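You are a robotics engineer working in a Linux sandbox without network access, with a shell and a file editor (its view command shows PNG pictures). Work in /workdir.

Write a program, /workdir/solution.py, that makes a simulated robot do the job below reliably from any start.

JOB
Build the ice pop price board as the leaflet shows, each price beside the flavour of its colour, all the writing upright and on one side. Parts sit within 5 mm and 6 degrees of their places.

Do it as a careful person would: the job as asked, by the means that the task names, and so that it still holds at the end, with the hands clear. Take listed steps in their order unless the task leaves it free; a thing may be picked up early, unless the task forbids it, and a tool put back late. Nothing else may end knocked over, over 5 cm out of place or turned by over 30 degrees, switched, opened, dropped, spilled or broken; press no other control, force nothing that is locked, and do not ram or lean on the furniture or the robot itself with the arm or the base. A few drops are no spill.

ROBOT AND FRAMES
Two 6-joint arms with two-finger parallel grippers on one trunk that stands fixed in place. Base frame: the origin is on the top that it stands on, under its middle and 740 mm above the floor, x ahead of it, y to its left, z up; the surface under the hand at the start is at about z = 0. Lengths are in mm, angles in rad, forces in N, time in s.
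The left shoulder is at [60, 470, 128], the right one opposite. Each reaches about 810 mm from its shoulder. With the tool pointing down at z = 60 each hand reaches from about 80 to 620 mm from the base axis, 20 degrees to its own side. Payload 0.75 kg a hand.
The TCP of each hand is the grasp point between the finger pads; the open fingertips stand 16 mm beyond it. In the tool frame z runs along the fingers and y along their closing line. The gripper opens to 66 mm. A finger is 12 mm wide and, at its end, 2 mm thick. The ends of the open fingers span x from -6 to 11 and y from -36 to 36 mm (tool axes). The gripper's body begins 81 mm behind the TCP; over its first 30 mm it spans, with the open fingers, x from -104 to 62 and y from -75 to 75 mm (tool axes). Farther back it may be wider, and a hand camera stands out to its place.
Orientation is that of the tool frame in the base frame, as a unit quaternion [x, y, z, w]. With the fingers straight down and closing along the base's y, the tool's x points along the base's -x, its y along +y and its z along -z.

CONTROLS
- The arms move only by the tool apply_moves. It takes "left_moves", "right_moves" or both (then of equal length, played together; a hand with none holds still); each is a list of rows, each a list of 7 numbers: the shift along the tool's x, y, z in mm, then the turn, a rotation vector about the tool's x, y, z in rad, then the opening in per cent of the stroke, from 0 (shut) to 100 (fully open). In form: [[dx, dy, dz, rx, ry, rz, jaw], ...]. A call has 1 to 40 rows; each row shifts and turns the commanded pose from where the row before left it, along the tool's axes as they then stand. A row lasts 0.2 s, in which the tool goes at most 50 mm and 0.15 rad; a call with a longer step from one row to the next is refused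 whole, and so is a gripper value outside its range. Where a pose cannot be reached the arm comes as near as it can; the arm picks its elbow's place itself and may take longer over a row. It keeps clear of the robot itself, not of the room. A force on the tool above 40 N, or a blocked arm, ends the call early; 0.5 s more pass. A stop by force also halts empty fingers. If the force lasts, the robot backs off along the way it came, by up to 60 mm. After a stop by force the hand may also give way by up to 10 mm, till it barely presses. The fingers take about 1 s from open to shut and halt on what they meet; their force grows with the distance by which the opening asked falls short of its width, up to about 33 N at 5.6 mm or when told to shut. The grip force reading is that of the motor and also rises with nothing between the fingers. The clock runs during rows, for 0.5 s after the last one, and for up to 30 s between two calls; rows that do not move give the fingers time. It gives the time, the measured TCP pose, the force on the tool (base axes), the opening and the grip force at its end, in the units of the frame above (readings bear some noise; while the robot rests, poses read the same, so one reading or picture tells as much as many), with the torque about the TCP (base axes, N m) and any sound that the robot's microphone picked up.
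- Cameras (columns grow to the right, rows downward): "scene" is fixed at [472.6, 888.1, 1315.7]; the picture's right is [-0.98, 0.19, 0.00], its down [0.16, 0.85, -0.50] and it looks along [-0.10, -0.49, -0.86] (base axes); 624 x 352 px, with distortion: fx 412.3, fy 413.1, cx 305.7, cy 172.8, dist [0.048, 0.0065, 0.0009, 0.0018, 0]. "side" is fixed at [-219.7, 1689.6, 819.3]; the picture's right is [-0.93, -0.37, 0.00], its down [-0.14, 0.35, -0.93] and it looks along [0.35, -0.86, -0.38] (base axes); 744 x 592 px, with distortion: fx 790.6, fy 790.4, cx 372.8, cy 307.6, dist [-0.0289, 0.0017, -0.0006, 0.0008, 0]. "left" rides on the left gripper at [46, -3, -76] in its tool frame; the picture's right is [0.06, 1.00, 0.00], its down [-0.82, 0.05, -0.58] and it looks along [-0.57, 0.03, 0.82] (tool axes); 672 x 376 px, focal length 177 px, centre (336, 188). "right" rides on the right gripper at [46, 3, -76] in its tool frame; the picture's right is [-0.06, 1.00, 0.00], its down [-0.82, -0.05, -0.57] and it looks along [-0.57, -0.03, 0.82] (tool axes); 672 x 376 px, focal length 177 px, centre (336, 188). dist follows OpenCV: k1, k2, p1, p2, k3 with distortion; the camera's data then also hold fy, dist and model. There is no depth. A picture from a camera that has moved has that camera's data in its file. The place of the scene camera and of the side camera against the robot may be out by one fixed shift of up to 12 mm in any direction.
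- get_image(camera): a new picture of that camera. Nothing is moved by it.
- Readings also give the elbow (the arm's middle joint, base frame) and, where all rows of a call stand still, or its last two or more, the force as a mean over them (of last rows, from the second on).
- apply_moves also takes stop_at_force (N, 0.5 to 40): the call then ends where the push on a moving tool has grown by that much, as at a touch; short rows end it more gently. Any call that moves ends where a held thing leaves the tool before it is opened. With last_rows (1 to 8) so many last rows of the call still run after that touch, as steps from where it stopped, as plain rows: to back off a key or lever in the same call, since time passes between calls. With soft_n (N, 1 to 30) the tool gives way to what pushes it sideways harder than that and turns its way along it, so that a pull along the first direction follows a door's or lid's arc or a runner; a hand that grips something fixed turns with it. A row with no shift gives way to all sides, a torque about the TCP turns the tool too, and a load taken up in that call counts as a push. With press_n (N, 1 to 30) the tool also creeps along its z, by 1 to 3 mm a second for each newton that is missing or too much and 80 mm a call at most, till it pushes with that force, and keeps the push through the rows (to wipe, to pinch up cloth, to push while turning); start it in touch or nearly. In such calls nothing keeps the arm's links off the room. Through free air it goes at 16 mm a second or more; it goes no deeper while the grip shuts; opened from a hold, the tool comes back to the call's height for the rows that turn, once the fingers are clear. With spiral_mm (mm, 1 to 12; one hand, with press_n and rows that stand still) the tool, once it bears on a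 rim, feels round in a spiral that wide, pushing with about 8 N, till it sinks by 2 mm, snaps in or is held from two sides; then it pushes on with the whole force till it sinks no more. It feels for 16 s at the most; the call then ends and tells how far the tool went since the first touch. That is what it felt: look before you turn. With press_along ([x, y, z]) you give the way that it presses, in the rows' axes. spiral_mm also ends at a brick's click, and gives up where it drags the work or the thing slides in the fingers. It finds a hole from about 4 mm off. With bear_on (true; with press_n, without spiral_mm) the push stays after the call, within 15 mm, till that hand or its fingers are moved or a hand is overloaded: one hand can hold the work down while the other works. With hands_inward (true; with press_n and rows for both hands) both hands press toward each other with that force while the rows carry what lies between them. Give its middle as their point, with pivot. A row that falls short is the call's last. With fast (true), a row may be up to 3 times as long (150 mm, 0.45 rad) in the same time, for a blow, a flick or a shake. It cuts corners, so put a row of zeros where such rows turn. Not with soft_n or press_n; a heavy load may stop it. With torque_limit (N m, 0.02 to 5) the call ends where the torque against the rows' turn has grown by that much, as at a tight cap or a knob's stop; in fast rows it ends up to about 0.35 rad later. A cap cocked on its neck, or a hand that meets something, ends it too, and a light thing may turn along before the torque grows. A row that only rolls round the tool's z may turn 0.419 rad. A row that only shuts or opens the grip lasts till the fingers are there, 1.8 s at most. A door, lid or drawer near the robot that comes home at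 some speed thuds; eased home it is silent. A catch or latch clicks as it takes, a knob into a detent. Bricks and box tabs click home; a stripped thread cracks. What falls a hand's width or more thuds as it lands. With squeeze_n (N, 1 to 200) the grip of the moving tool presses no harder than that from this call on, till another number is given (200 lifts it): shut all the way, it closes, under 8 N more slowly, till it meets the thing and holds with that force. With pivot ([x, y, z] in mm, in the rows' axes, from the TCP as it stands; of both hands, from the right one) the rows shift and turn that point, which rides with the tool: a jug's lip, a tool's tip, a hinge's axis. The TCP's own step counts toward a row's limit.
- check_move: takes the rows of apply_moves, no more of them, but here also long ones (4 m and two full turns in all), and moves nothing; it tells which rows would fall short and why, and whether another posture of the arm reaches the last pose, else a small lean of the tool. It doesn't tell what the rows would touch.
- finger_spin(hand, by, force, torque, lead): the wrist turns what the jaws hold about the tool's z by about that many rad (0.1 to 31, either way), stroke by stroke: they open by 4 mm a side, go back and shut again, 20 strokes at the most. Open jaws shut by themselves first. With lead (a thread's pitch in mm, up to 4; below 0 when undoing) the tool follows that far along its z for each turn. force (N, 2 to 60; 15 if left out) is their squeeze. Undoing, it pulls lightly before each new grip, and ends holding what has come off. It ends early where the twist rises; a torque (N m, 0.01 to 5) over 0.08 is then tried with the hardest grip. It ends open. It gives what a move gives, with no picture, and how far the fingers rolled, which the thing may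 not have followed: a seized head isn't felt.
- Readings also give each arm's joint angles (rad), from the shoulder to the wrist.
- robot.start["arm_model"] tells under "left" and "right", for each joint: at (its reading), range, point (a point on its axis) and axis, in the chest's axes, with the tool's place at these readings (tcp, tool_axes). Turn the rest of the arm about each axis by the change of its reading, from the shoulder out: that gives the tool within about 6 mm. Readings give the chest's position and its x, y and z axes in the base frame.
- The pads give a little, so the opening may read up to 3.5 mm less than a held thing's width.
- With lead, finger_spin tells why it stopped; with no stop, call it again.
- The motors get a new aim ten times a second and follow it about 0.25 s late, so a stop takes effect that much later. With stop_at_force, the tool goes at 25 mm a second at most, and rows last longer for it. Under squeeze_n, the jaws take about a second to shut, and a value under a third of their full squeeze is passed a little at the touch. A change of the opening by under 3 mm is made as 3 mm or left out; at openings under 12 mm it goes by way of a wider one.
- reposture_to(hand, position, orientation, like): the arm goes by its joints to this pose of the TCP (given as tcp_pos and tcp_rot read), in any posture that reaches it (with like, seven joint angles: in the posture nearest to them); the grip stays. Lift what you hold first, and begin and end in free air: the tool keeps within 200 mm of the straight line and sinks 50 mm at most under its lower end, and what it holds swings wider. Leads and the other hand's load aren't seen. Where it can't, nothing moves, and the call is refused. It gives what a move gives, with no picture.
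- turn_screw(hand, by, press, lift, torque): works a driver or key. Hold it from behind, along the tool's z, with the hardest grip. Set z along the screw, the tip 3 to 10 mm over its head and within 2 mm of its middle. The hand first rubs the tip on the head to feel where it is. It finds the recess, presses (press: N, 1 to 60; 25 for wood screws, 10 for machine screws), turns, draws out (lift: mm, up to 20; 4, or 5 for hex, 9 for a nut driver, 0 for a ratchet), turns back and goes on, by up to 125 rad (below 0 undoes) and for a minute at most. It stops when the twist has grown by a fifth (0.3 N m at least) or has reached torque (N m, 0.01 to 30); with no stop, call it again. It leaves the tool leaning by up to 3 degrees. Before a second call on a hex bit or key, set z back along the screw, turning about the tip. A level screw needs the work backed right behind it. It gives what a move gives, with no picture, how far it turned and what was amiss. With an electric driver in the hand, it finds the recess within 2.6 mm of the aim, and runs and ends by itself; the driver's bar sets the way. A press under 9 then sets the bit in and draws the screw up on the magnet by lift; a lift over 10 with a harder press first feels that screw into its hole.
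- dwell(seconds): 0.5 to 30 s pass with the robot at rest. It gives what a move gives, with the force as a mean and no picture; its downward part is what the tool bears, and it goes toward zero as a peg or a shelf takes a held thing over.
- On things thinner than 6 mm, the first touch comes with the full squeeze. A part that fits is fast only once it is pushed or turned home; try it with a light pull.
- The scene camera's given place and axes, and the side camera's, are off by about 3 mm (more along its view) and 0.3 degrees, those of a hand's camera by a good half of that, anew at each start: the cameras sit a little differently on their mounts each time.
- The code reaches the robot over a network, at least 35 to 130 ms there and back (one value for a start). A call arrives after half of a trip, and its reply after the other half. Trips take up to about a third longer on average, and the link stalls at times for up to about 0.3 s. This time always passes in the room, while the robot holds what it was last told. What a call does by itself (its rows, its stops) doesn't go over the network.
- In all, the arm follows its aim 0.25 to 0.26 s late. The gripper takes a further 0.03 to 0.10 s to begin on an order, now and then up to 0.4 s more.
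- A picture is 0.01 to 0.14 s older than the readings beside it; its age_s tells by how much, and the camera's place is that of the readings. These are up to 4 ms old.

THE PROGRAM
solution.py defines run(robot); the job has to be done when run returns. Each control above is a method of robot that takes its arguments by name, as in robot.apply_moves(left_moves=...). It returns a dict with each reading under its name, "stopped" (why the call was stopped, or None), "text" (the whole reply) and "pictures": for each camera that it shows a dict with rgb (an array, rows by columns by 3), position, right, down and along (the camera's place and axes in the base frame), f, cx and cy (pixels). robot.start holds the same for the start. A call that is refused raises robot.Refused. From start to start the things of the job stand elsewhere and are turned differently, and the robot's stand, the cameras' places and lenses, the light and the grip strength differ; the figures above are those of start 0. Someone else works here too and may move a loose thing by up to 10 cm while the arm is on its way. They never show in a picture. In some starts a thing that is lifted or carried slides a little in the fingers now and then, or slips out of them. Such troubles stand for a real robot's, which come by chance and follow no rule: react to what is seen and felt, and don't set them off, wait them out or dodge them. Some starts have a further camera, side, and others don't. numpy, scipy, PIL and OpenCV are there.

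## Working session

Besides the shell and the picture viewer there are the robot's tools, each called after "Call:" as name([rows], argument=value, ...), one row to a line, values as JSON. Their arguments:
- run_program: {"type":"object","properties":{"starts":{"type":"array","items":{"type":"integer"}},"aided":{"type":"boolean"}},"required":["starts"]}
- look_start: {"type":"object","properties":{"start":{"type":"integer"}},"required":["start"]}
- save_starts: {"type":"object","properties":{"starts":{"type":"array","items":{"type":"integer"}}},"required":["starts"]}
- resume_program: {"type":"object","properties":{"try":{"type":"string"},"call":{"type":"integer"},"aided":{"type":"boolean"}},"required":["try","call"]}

Start 0 reads:
time: 0.0
left_tcp_pos: [309.3, 172.0, 282.8]
left_tcp_rot: [0.002, 1.0, 0.008, -0.006]
left_contact_force: [-0.3, 0.1, -0.8]
left_torque: [0.03, -0.02, 0.01]
left_finger_gap: 66.1
left_gripper_force: 0.1
left_joint angles: [0.874, 0.134, 0.0, 1.216, 0.0, 1.81, 0.869]
left_elbow: [124.0, 394.1, 416.9]
right_tcp_pos: [334.9, -107.4, 241.4]
right_tcp_rot: [-0.005, 1.0, -0.008, -0.007]
right_contact_force: [0.0, 0.4, -0.1]
right_torque: [-0.01, 0.02, 0.02]
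right_finger_gap: 66.1
right_gripper_force: 0.1
right_joint angles: [0.922, 0.372, 0.0, 1.014, 0.002, 1.778, 0.911]
right_elbow: [159.1, -338.8, 386.1]
chest position: [-0.1, 0.1, 127.8]
chest axes: [[1.0, -0.0002, 0.0], [0.0002, 1.0, 0.0], [0.0, 0.0, 1.0]]
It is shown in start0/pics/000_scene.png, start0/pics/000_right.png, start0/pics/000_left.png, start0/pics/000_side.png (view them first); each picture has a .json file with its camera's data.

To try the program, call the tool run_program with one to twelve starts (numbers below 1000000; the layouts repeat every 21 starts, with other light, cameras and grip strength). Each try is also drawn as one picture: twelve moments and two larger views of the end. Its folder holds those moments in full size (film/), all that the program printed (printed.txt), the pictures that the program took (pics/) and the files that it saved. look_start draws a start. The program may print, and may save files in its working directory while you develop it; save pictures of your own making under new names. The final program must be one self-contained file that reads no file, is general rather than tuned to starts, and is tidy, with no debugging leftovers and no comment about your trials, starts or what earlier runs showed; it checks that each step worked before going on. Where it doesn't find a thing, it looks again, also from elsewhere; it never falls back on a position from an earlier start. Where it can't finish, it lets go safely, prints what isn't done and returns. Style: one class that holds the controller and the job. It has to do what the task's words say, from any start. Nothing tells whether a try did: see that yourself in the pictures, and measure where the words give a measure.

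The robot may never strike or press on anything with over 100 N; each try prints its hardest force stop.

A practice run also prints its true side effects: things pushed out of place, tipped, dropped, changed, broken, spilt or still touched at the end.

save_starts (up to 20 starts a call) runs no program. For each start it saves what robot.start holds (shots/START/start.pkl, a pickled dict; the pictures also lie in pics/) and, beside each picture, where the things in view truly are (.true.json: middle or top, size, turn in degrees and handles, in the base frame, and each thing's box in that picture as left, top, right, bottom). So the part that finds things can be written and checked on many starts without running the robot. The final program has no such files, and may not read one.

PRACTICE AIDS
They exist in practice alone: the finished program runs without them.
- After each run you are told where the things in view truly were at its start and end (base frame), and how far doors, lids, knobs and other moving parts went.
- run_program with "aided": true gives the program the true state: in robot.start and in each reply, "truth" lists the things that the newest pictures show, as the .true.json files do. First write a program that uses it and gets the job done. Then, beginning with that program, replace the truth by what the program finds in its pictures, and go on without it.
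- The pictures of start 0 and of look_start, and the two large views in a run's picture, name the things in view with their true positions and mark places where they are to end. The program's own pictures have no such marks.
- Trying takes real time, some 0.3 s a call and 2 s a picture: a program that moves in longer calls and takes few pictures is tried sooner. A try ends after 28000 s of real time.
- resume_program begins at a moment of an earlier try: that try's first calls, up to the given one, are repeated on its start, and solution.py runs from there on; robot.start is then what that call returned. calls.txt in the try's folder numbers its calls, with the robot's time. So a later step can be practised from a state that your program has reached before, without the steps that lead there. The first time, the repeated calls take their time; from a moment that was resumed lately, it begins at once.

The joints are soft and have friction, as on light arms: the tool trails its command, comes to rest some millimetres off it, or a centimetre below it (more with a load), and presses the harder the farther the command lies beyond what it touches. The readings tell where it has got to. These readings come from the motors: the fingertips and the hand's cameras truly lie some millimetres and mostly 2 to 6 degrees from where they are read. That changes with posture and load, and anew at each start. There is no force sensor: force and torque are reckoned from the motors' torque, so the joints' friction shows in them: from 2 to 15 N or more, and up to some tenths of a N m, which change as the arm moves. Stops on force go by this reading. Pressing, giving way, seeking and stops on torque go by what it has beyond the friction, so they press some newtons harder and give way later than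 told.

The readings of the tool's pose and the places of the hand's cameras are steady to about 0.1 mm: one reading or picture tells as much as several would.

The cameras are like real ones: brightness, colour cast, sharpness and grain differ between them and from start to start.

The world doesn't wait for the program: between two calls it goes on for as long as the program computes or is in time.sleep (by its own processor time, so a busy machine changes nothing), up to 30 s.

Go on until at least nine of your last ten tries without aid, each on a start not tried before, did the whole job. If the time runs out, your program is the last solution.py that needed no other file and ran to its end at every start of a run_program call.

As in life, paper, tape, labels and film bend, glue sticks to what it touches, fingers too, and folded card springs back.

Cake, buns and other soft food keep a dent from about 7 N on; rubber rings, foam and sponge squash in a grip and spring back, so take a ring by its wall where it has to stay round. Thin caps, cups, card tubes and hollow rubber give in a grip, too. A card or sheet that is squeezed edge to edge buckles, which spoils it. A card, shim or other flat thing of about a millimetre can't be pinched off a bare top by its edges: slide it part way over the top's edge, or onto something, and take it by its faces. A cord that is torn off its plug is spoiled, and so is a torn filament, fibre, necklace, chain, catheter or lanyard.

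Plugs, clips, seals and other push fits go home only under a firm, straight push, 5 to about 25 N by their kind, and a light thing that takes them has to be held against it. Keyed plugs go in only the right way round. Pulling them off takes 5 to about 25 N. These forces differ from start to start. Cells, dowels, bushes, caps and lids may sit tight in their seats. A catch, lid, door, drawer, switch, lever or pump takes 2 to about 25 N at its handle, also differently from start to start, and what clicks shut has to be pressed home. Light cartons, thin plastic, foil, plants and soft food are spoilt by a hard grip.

```bash
cd /workdir; ls -laR . | head -50; cat start0/pics/*.json; nproc; free -g; python3 -V
```

```text
.:
total 16
drwxr-xr-x  4 agent agent 4096 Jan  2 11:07 .
drwxr-xr-x 22 root  root  4096 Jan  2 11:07 ..
drwxr-xr-x  2 agent agent 4096 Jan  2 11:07 pics
drwxr-xr-x  3 agent agent 4096 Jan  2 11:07 start0

./pics:
total 8
drwxr-xr-x 2 agent agent 4096 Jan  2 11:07 .
drwxr-xr-x 4 agent agent 4096 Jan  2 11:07 ..

./start0:
total 12
drwxr-xr-x 3 agent agent 4096 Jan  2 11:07 .
drwxr-xr-x 4 agent agent 4096 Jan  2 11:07 ..
drwxr-xr-x 2 agent agent 4096 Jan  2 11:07 pics

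./start0/pics:
total 1652
drwxr-xr-x 2 agent agent   4096 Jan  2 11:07 .
drwxr-xr-x 3 agent agent   4096 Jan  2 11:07 ..
-rw-r--r-- 1 agent agent    195 Jan  1  1970 000_left.json
-rw-r--r-- 1 agent agent 315416 Jan  1  1970 000_left.png
-rw-r--r-- 1 agent agent    198 Jan  1  1970 000_right.json
-rw-r--r-- 1 agent agent 338226 Jan  1  1970 000_right.png
-rw-r--r-- 1 agent agent    270 Jan  1  1970 000_scene.json
-rw-r--r-- 1 agent agent 310116 Jan  1  1970 000_scene.png
-rw-r--r-- 1 agent agent    277 Jan  1  1970 000_side.json
-rw-r--r-- 1 agent agent 693418 Jan  1  1970 000_side.png
{"position": [263.5, 168.5, 358.8], "right": [-0.0555, 0.9983, 0.0162], "down": [0.8239, 0.0367, 0.5654], "along": [0.5639, 0.0448, -0.8246], "f": 177.4, "cx": 336.0, "cy": 188.0, "age_s": 0.044}{"position": [290.4, -104.3, 318.4], "right": [0.0497, 0.9986, -0.0165], "down": [0.8253, -0.0317, 0.5638], "along": [0.5624, -0.0416, -0.8258], "f": 177.4, "cx": 336.0, "cy": 188.0, "age_s": 0.038}{"position": [472.6, 888.1, 1315.7], "right": [-0.9817, 0.1906, 0.0], "down": [0.1646, 0.8479, -0.504], "along": [-0.096, -0.4947, -0.8637], "f": 412.3, "cx": 305.7, "cy": 172.8, "fy": 413.1, "dist": [0.048, 0.0065, 0.0009, 0.0018, 0], "model": "radial", "age_s": 0.068}{"position": [-219.7, 1689.6, 819.3], "right": [-0.9272, -0.3745, 0.0], "down": [-0.1405, 0.3479, -0.9269], "along": [0.3472, -0.8595, -0.3752], "f": 790.6, "cx": 372.8, "cy": 307.6, "fy": 790.4, "dist": [-0.0289, 0.0017, -0.0006, 0.0008, 0], "model": "radial", "age_s": 0.056}2
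               total        used        free      shared  buff/cache   available
Mem:               3           0           3           0           0           3
Swap:              0           0           0
Python 3.13.15
```

View /workdir/start0/pics/000_scene.png

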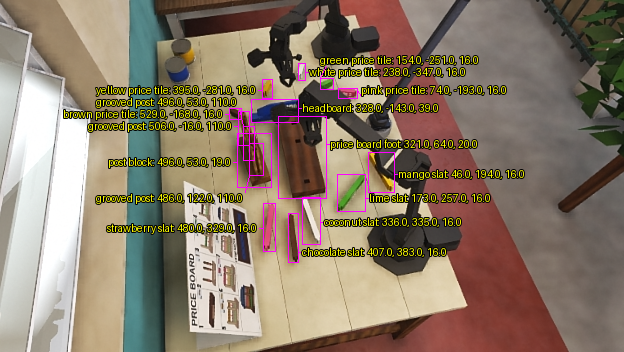

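View /workdir/start0/pics/000_right.png

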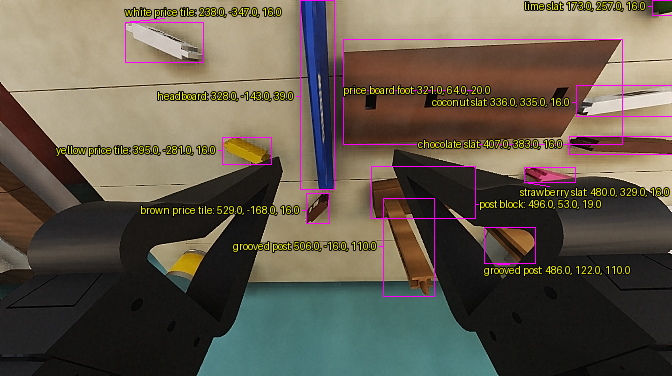

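View /workdir/start0/pics/000_left.png

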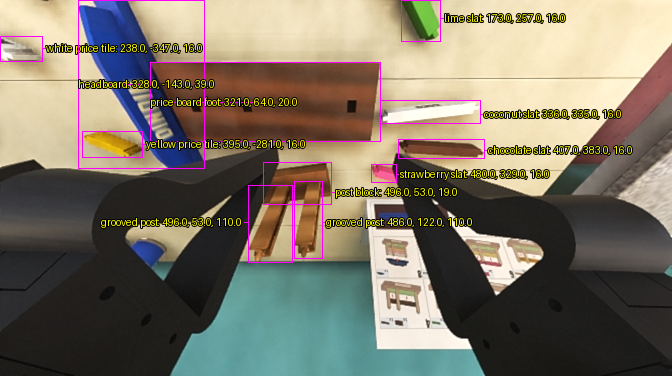

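View /workdir/start0/pics/000_side.png

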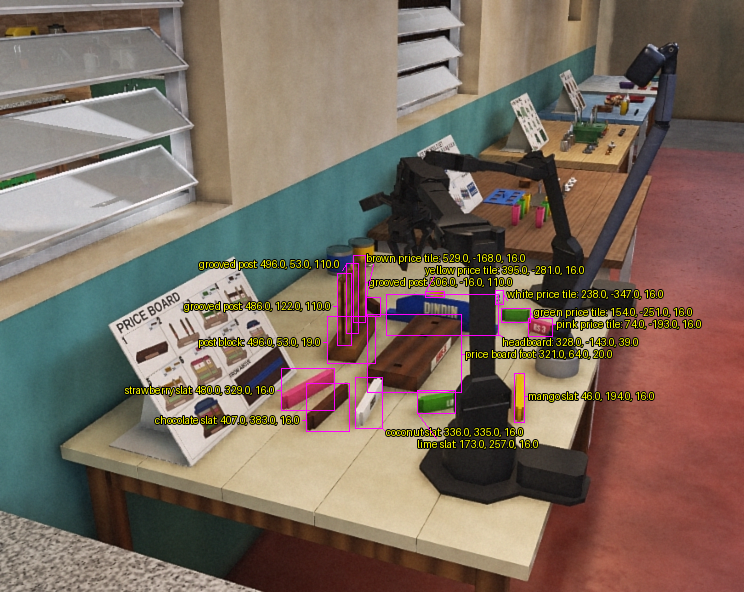

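Call:
save_starts(starts=[0,1,2,3,4,5,6,7,8,9,10,11,12,13,14,15,16,17,18,19])

```text
shots/0: start.pkl, pics/000_scene.true.json, pics/000_right.true.json, pics/000_left.true.json, pics/000_side.true.json
shots/1: start.pkl, pics/000_scene.true.json, pics/000_right.true.json, pics/000_left.true.json, pics/000_side.true.json
shots/2: start.pkl, pics/000_scene.true.json, pics/000_right.true.json, pics/000_left.true.json, pics/000_side.true.json
shots/3: start.pkl, pics/000_scene.true.json, pics/000_right.true.json, pics/000_left.true.json, pics/000_side.true.json
shots/4: start.pkl, pics/000_scene.true.json, pics/000_right.true.json, pics/000_left.true.json, pics/000_side.true.json
shots/5: start.pkl, pics/000_scene.true.json, pics/000_right.true.json, pics/000_left.true.json, pics/000_side.true.json
shots/6: start.pkl, pics/000_scene.true.json, pics/000_right.true.json, pics/000_left.true.json, pics/000_side.true.json
shots/7: start.pkl, pics/000_scene.true.json, pics/000_right.true.json, pics/000_left.true.json, pics/000_side.true.json
shots/8: start.pkl, pics/000_scene.true.json, pics/000_right.true.json, pics/000_left.true.json, pics/000_side.true.json
shots/9: start.pkl, pics/000_scene.true.json, pics/000_right.true.json, pics/000_left.true.json, pics/000_side.true.json
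shots/10: start.pkl, pics/000_scene.true.json, pics/000_right.true.json, pics/000_left.true.json, pics/000_side.true.json
shots/11: start.pkl, pics/000_scene.true.json, pics/000_right.true.json, pics/000_left.true.json, pics/000_side.true.json
shots/12: start.pkl, pics/000_scene.true.json, pics/000_right.true.json, pics/000_left.true.json, pics/000_side.true.json
shots/13: start.pkl, pics/000_scene.true.json, pics/000_right.true.json, pics/000_left.true.json, pics/000_side.true.json
shots/14: start.pkl, pics/000_scene.true.json, pics/000_right.true.json, pics/000_left.true.json, pics/000_side.true.json
shots/15: start.pkl, pics/000_scene.true.json, pics/000_right.true.json, pics/000_left.true.json, pics/000_side.true.json
shots/16: start.pkl, pics/000_scene.true.json, pics/000_right.true.json, pics/000_left.true.json, pics/000_side.true.json
shots/17: start.pkl, pics/000_scene.true.json, pics/000_right.true.json, pics/000_left.true.json, pics/000_side.true.json
shots/18: start.pkl, pics/000_scene.true.json, pics/000_right.true.json, pics/000_left.true.json, pics/000_side.true.json
shots/19: start.pkl, pics/000_scene.true.json, pics/000_right.true.json, pics/000_left.true.json, pics/000_side.true.json
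```

```bash
cd /workdir; ls -la shots/0 shots/0/pics; cat shots/0/pics/000_scene.true.json; python3 -c "
import pickle
s=pickle.load(open('shots/0/start.pkl','rb'))
for k,v in s.items():
    if k=='pictures':
        for c,p in v.items(): print(c,{a:(b if a!='rgb' else b.shape) for a,b in p.items()})
    else: print(k,':',v)
"; pip list 2>/dev/null
```

```text
shots/0:
total 3432
drwxr-xr-x  3 agent agent    4096 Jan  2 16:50 .
drwxr-xr-x 22 agent agent    4096 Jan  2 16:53 ..
drwxr-xr-x  2 agent agent    4096 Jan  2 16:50 pics
-rw-r--r--  1 agent agent 3501599 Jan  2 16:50 start.pkl

shots/0/pics:
total 1660
drwxr-xr-x 2 agent agent   4096 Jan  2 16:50 .
drwxr-xr-x 3 agent agent   4096 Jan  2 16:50 ..
-rw-r--r-- 1 agent agent    195 Jan  1  1970 000_left.json
-rw-r--r-- 1 agent agent 313632 Jan  1  1970 000_left.png
-rw-r--r-- 1 agent agent   2577 Jan  1  1970 000_left.true.json
-rw-r--r-- 1 agent agent    198 Jan  1  1970 000_right.json
-rw-r--r-- 1 agent agent 334634 Jan  1  1970 000_right.png
-rw-r--r-- 1 agent agent   2610 Jan  1  1970 000_right.true.json
-rw-r--r-- 1 agent agent    270 Jan  1  1970 000_scene.json
-rw-r--r-- 1 agent agent 295837 Jan  1  1970 000_scene.png
-rw-r--r-- 1 agent agent   2726 Jan  1  1970 000_scene.true.json
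-rw-r--r-- 1 agent agent    277 Jan  1  1970 000_side.json
-rw-r--r-- 1 agent agent 704585 Jan  1  1970 000_side.png
-rw-r--r-- 1 agent agent   2735 Jan  1  1970 000_side.true.json
{"time_s": 0.0, "things": [{"name": "price board foot", "centre": [321.0, 64.0, 20.0], "size": [340.0, 120.0, 40.0], "yaw": -90.0, "tilt": 0, "foot_top_z": [0.0, 40.0], "box": [278, 116, 326, 198]}, {"name": "grooved post", "centre": [486.0, 122.0, 110.0], "size": [26.0, 24.0, 206.0], "yaw": -82.0, "tilt": 0, "foot_top_z": [7.0, 213.0], "box": [249, 143, 263, 175]}, {"name": "grooved post", "centre": [496.0, 53.0, 110.0], "size": [26.0, 24.0, 206.0], "yaw": -82.0, "tilt": 0, "foot_top_z": [7.0, 213.0], "box": [243, 126, 254, 160]}, {"name": "grooved post", "centre": [506.0, -16.0, 110.0], "size": [26.0, 24.0, 206.0], "yaw": -82.0, "tilt": 0, "foot_top_z": [7.0, 213.0], "box": [238, 111, 249, 145]}, {"name": "coconut slat", "centre": [336.0, 335.0, 16.0], "size": [164.0, 18.0, 32.0], "yaw": -84.0, "tilt": 0, "foot_top_z": [0.0, 32.0], "box": [302, 197, 320, 244]}, {"name": "white price tile", "centre": [238.0, -347.0, 16.0], "size": [74.0, 18.0, 32.0], "yaw": -115.0, "tilt": 0, "foot_top_z": [0.0, 32.0], "box": [298, 63, 305, 80]}, {"name": "strawberry slat", "centre": [480.0, 329.0, 16.0], "size": [164.0, 18.0, 32.0], "yaw": 74.0, "tilt": 0, "foot_top_z": [0.0, 32.0], "box": [263, 203, 275, 251]}, {"name": "pink price tile", "centre": [74.0, -193.0, 16.0], "size": [74.0, 18.0, 32.0], "yaw": 162.0, "tilt": 0, "foot_top_z": [0.0, 32.0], "box": [338, 88, 357, 98]}, {"name": "mango slat", "centre": [46.0, 194.0, 16.0], "size": [164.0, 18.0, 32.0], "yaw": 102.0, "tilt": 0, "foot_top_z": [0.0, 32.0], "box": [368, 152, 394, 192]}, {"name": "yellow price tile", "centre": [395.0, -281.0, 16.0], "size":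 [74.0, 18.0, 32.0], "yaw": 60.0, "tilt": 0, "foot_top_z": [0.0, 32.0], "box": [262, 79, 272, 98]}, {"name": "chocolate slat", "centre": [407.0, 383.0, 16.0], "size": [164.0, 18.0, 32.0], "yaw": 86.0, "tilt": 0, "foot_top_z": [0.0, 32.0], "box": [288, 213, 298, 262]}, {"name": "brown price tile", "centre": [529.0, -168.0, 16.0], "size": [74.0, 18.0, 32.0], "yaw": -41.0, "tilt": 0, "foot_top_z": [0.0, 32.0], "box": [229, 108, 241, 119]}, {"name": "lime slat", "centre": [173.0, 257.0, 16.0], "size": [164.0, 18.0, 32.0], "yaw": -137.0, "tilt": 0, "foot_top_z": [0.0, 32.0], "box": [337, 174, 365, 211]}, {"name": "green price tile", "centre": [154.0, -251.0, 16.0], "size": [74.0, 18.0, 32.0], "yaw": 20.0, "tilt": 0, "foot_top_z": [0.0, 32.0], "box": [320, 78, 333, 89]}, {"name": "headboard", "centre": [328.0, -143.0, 39.0], "size": [300.0, 30.0, 78.0], "yaw": 180.0, "tilt": 0, "foot_top_z": [0.0, 78.0], "box": [251, 99, 298, 122]}, {"name": "post block", "centre": [496.0, 53.0, 19.0], "size": [200.0, 70.0, 37.0], "yaw": -82.0, "tilt": 0, "foot_top_z": [0.0, 37.0], "box": [237, 133, 271, 187]}]}stopped : None
text : time: 0.0
left_tcp_pos: [309.3, 172.0, 282.8]
left_tcp_rot: [0.002, 1.0, 0.008, -0.006]
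left_contact_force: [-0.3, 0.1, -0.8]
left_torque: [0.03, -0.02, 0.01]
left_finger_gap: 66.1
left_gripper_force: 0.1
left_joint angles: [0.874, 0.134, 0.0, 1.216, 0.0, 1.81, 0.869]
left_elbow: [124.0, 394.1, 416.9]
right_tcp_pos: [334.9, -107.4, 241.4]
right_tcp_rot: [-0.005, 1.0, -0.008, -0.007]
right_contact_force: [0.0, 0.4, -0.1]
right_torque: [-0.01, 0.02, 0.02]
right_finger_gap: 66.1
right_gripper_force: 0.1
right_joint angles: [0.922, 0.372, 0.0, 1.014, 0.002, 1.778, 0.911]
right_elbow: [159.1, -338.8, 386.1]
chest position: [-0.1, 0.1, 127.8]
chest axes: [[1.0, -0.0002, 0.0], [0.0002, 1.0, 0.0], [0.0, 0.0, 1.0]]
time : 0.0
left_tcp_pos : [309.3, 172.0, 282.8]
left_tcp_rot : [0.002, 1.0, 0.008, -0.006]
left_contact_force : [-0.3, 0.1, -0.8]
left_torque : [0.03, -0.02, 0.01]
left_finger_gap : 66.1
left_gripper_force : 0.1
left_joint angles : [0.874, 0.134, 0.0, 1.216, 0.0, 1.81, 0.869]
left_elbow : [124.0, 394.1, 416.9]
right_tcp_pos : [334.9, -107.4, 241.4]
right_tcp_rot : [-0.005, 1.0, -0.008, -0.007]
right_contact_force : [0.0, 0.4, -0.1]
right_torque : [-0.01, 0.02, 0.02]
right_finger_gap : 66.1
right_gripper_force : 0.1
right_joint angles : [0.922, 0.372, 0.0, 1.014, 0.002, 1.778, 0.911]
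right_elbow : [159.1, -338.8, 386.1]
chest position : [-0.1, 0.1, 127.8]
chest axes : [[1.0, -0.0002, 0.0], [0.0002, 1.0, 0.0], [0.0, 0.0, 1.0]]
scene {'position': array([ 472.6,  888.1, 1315.7]), 'right': array([-0.9817,  0.1906,  0.    ]), 'down': array([ 0.1646,  0.8479, -0.504 ]), 'along': array([-0.096 , -0.4947, -0.8637]), 'f': 412.3, 'cx': 305.7, 'cy': 172.8, 'fy': 413.1, 'dist': array([0.048 , 0.0065, 0.0009, 0.0018, 0.    ]), 'model': 'radial', 'age_s': 0.068, 'rgb': (352, 624, 3)}
right {'position': array([ 290.4, -104.3,  318.4]), 'right': array([ 0.0497,  0.9986, -0.0165]), 'down': array([ 0.8253, -0.0317,  0.5638]), 'along': array([ 0.5624, -0.0416, -0.8258]), 'f': 177.4, 'cx': 336.0, 'cy': 188.0, 'age_s': 0.038, 'rgb': (376, 672, 3)}
left {'position': array([263.5, 168.5, 358.8]), 'right': array([-0.0555,  0.9983,  0.0162]), 'down': array([0.8239, 0.0367, 0.5654]), 'along': array([ 0.5639,  0.0448, -0.8246]), 'f': 177.4, 'cx': 336.0, 'cy': 188.0, 'age_s': 0.044, 'rgb': (376, 672, 3)}
side {'position': array([-219.7, 1689.6,  819.3]), 'right': array([-0.9272, -0.3745,  0.    ]), 'down': array([-0.1405,  0.3479, -0.9269]), 'along': array([ 0.3472, -0.8595, -0.3752]), 'f': 790.6, 'cx': 372.8, 'cy': 307.6, 'fy': 790.4, 'dist': array([-0.0289,  0.0017, -0.0006,  0.0008,  0.    ]), 'model': 'radial', 'age_s': 0.056, 'rgb': (592, 744, 3)}
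arm_model : {'left': {'at': [0.87493, 0.13491, 0.0, 1.21684, 0.0, 1.80938, 0.86987], 'range': [[-3.05433, 3.05433], [-1.81514, 1.22173], [0.0, 0.0], [0.03491, 3.10669], [-3.05433, 3.05433], [-1.8326, 2.19911], [-3.05433, 3.05433]], 'point': [[60.0, 470.0, -48.0], [60.0, 470.0, 0.0], [60.0, 470.0, 0.0], [123.7, 393.7, 289.3], [248.9, 243.9, 332.8], [311.4, 169.0, 354.5], [310.1, 170.6, 249.8]], 'axis': [[0.0, 0.0, -1.0], [0.7675, 0.6411, 0.0], [0.0, 0.0, 0.0], [0.7675, 0.6411, 0.0], [-0.6258, 0.7491, -0.2173], [0.7675, 0.6411, -0.0001], [0.0126, -0.015, 0.9998]], 'slides': [False, False, False, False, False, False, False], 'tcp': [309.0, 172.0, 154.8], 'tool_axes': [[-0.9999, 0.0041, 0.0119], [0.0043, 0.9999, 0.0149], [-0.0118, 0.015, -0.9998]]}, 'right': {'at': [0.92136, 0.3721, 0.0, 1.01334, 0.00175, 1.77814, 0.91106], 'range': [[-3.05433, 3.05433], [-1.81514, 1.22173], [0.0, 0.0], [0.03491, 3.10669], [-3.05433, 3.05433], [-1.8326, 2.19911], [-3.05433, 3.05433]], 'point': [[60.0, -470.0, -48.0], [60.0, -470.0, 0.0], [60.0, -470.0, 0.0], [159.5, -339.0, 257.9], [278.4, -182.4, 294.7], [337.8, -104.1, 313.1], [336.3, -105.8, 208.4]], 'axis': [[0.0, 0.0, 1.0], [-0.7964, 0.6047, 0.0], [0.0, 0.0, 0.0], [-0.7964, 0.6047, 0.0], [0.5944, 0.7828, 0.1843], [-0.7966, 0.6045, 0.0018], [-0.0147, -0.0164, -0.9998]], 'slides': [False, False, False, False, False, False, False], 'tcp': [335.0, -107.4, 113.4], 'tool_axes': [[-0.9999, -0.0097, 0.0141], [-0.0099, 0.9998, -0.0163], [-0.0139, -0.0164, -0.9998]]}}
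```

```bash
cd /workdir; cat > tools.py <<'E'
import pickle, json, numpy as np, cv2, glob, os
def load(s):
    return pickle.load(open(f'/workdir/shots/{s}/start.pkl','rb'))
def truth(s):
    out={}
    things=[]
    for f in sorted(glob.glob(f'/workdir/shots/{s}/pics/*.true.json')):
        for t in json.load(open(f))['things']:
            key=(t['name'],tuple(t['centre']))
            if key not in out: out[key]=t
    return list(out.values())
def save(name,rgb,scale=1):
    if scale!=1: rgb=cv2.resize(rgb,None,fx=scale,fy=scale,interpolation=cv2.INTER_CUBIC)
    os.makedirs('/workdir/v',exist_ok=True)
    cv2.imwrite('/workdir/v/'+name+'.png',np.ascontiguousarray(rgb[...,::-1]))
E
python3 -c "
from tools import *
s=load(0)
save('a',s['pictures']['side']['rgb'][220:500,60:620],3)
save('b',s['pictures']['scene']['rgb'][20:352,140:480],4)
for i in range(20):
    s=load(i)
    print(i,list(s['pictures']),s['left_tcp_pos'],s['right_tcp_pos'],s['pictures']['scene']['position'],s['pictures']['scene']['f'],s['pictures']['scene']['rgb'].shape,s['pictures']['left']['f'],s['arm_model']['left']['point'][1],s['chest position'])
"; python3 -c "import scipy,cv2,numpy,PIL;print(scipy.__version__,cv2.__version__,numpy.__version__,PIL.__version__)"; python3 -c "import matplotlib"; python3 -c "import mujoco"; python3 -c "import torch"; which gcc g++ cc
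```

```text
0 ['scene', 'right', 'left', 'side'] [309.3, 172.0, 282.8] [334.9, -107.4, 241.4] [ 472.6  888.1 1315.7] 412.3 (352, 624, 3) 177.4 [60.0, 470.0, 0.0] [-0.1, 0.1, 127.8]
1 ['scene', 'right', 'left', 'side'] [310.5, 169.2, 274.8] [336.6, -102.2, 241.1] [-1184.8 -1048.2  1518.8] 472.6 (352, 624, 3) 177.4 [60.0, 470.0, 0.0] [-0.0, -0.1, 127.9]
2 ['scene', 'right', 'left', 'side'] [309.0, 172.3, 290.9] [276.7, -77.8, 270.8] [830.2 462.6 991. ] 342.0 (352, 624, 3) 177.4 [60.0, 470.0, 0.0] [0.1, 0.1, 127.9]
3 ['scene', 'right', 'left', 'side'] [315.0, 159.7, 241.9] [331.5, -119.3, 267.7] [-219.3  827.4 1207. ] 472.6 (352, 624, 3) 177.4 [60.0, 470.0, 0.0] [-0.0, -0.1, 128.0]
4 ['scene', 'right', 'left', 'side'] [331.8, 255.1, 243.2] [376.7, -649.1, 232.6] [116.9 659.4 976.7] 388.9 (352, 624, 3) 177.4 [60.0, 470.0, 0.0] [-0.0, -0.1, 128.0]
5 ['scene', 'right', 'left', 'side'] [331.0, 122.6, 241.8] [309.9, -167.0, 242.0] [-255.7  389.4  927.5] 407.2 (352, 624, 3) 177.4 [60.0, 470.0, 0.0] [0.1, 0.0, 128.2]
6 ['scene', 'right', 'left', 'side'] [334.3, 114.9, 241.6] [348.0, -230.7, 242.5] [ 27.8 623.8 934.5] 346.4 (352, 624, 3) 177.4 [60.0, 470.0, 0.0] [-0.0, -0.0, 128.0]
7 ['scene', 'right', 'left', 'side'] [311.8, 280.1, 287.9] [384.8, -633.4, 229.3] [ -86.3 -803.3 1375.4] 462.7 (352, 624, 3) 177.4 [60.0, 470.0, 0.0] [-0.0, 0.1, 128.0]
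8 ['scene', 'right', 'left', 'side'] [334.9, 111.3, 241.6] [300.9, -186.0, 242.9] [-113.2 1119.9 1457.2] 472.6 (352, 624, 3) 177.4 [60.0, 470.0, 0.0] [-0.1, -0.0, 127.9]
9 ['scene', 'right', 'left', 'side'] [325.6, 263.4, 292.0] [285.1, -29.8, 240.9] [-376.   742.8 1211.1] 472.6 (352, 624, 3) 177.4 [60.0, 470.0, 0.0] [0.0, 0.1, 128.1]
10 ['scene', 'right', 'left', 'side'] [315.0, 159.8, 242.2] [336.0, -103.3, 241.6] [-498.1 -895.8 1345.3] 472.6 (352, 624, 3) 177.4 [60.0, 470.0, 0.0] [-0.1, 0.2, 128.1]
11 ['scene', 'right', 'left', 'side'] [285.4, 39.5, 263.6] [311.0, -167.4, 277.3] [144.6 679.7 959.4] 408.5 (352, 624, 3) 177.4 [60.0, 470.0, 0.0] [-0.1, -0.1, 127.9]
12 ['scene', 'right', 'left', 'side'] [300.4, 469.4, 323.9] [299.2, -292.8, 332.5] [-285.2  775.3 1226.6] 472.6 (352, 624, 3) 177.4 [60.0, 470.0, 0.0] [-0.0, -0.0, 128.1]
13 ['scene', 'right', 'left', 'side'] [264.9, 117.7, 291.4] [319.0, -148.7, 242.5] [-112.7  743.1 1317.6] 472.6 (352, 624, 3) 177.4 [60.0, 470.0, 0.0] [-0.1, 0.0, 128.0]
14 ['scene', 'right', 'left', 'side'] [286.2, 36.7, 241.2] [375.7, -339.5, 243.4] [-317.4  549.4  709.3] 383.0 (352, 624, 3) 177.4 [60.0, 470.0, 0.0] [-0.1, 0.1, 127.9]
15 ['scene', 'right', 'left', 'side'] [323.6, 141.4, 241.9] [316.0, -158.2, 285.1] [ 445.5  601.7 1030.7] 343.1 (352, 624, 3) 177.4 [60.0, 470.0, 0.0] [0.1, -0.0, 127.7]
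16 ['scene', 'right', 'left', 'side'] [338.3, 98.3, 241.3] [337.9, -245.1, 243.5] [ 16.  320.8 955.6] 327.0 (352, 624, 3) 177.4 [60.0, 470.0, 0.0] [-0.1, -0.1, 128.0]
17 ['scene', 'right', 'left', 'side'] [344.2, 76.9, 240.7] [371.9, -342.2, 283.9] [-391.3  922.5  855.2] 472.6 (352, 624, 3) 177.4 [60.0, 470.0, 0.0] [-0.1, -0.1, 128.0]
18 ['scene', 'right', 'left', 'side'] [309.1, 172.6, 242.6] [329.3, -124.0, 241.3] [-127.   690.7  795.6] 415.0 (352, 624, 3) 177.4 [60.0, 470.0, 0.0] [0.0, 0.1, 128.2]
19 ['scene', 'right', 'left', 'side'] [308.9, 173.4, 285.4] [338.9, -93.8, 241.6] [-206.1  961.1 1078.5] 472.6 (352, 624, 3) 177.4 [60.0, 470.0, 0.0] [-0.0, -0.1, 128.1]
1.16.1 4.12.0 2.3.5 12.3.0Traceback (most recent call last):
  File "<string>", line 1, in <module>
    import matplotlib
ModuleNotFoundError: No module named 'matplotlib'
Traceback (most recent call last):
  File "<string>", line 1, in <module>
    import torch
ModuleNotFoundError: No module named 'torch'
which: no gcc in (/usr/local/sbin:/usr/local/bin:/usr/sbin:/usr/bin:/sbin:/bin)
which: no g++ in (/usr/local/sbin:/usr/local/bin:/usr/sbin:/usr/bin:/sbin:/bin)
which: no cc in (/usr/local/sbin:/usr/local/bin:/usr/sbin:/usr/bin:/sbin:/bin)
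```

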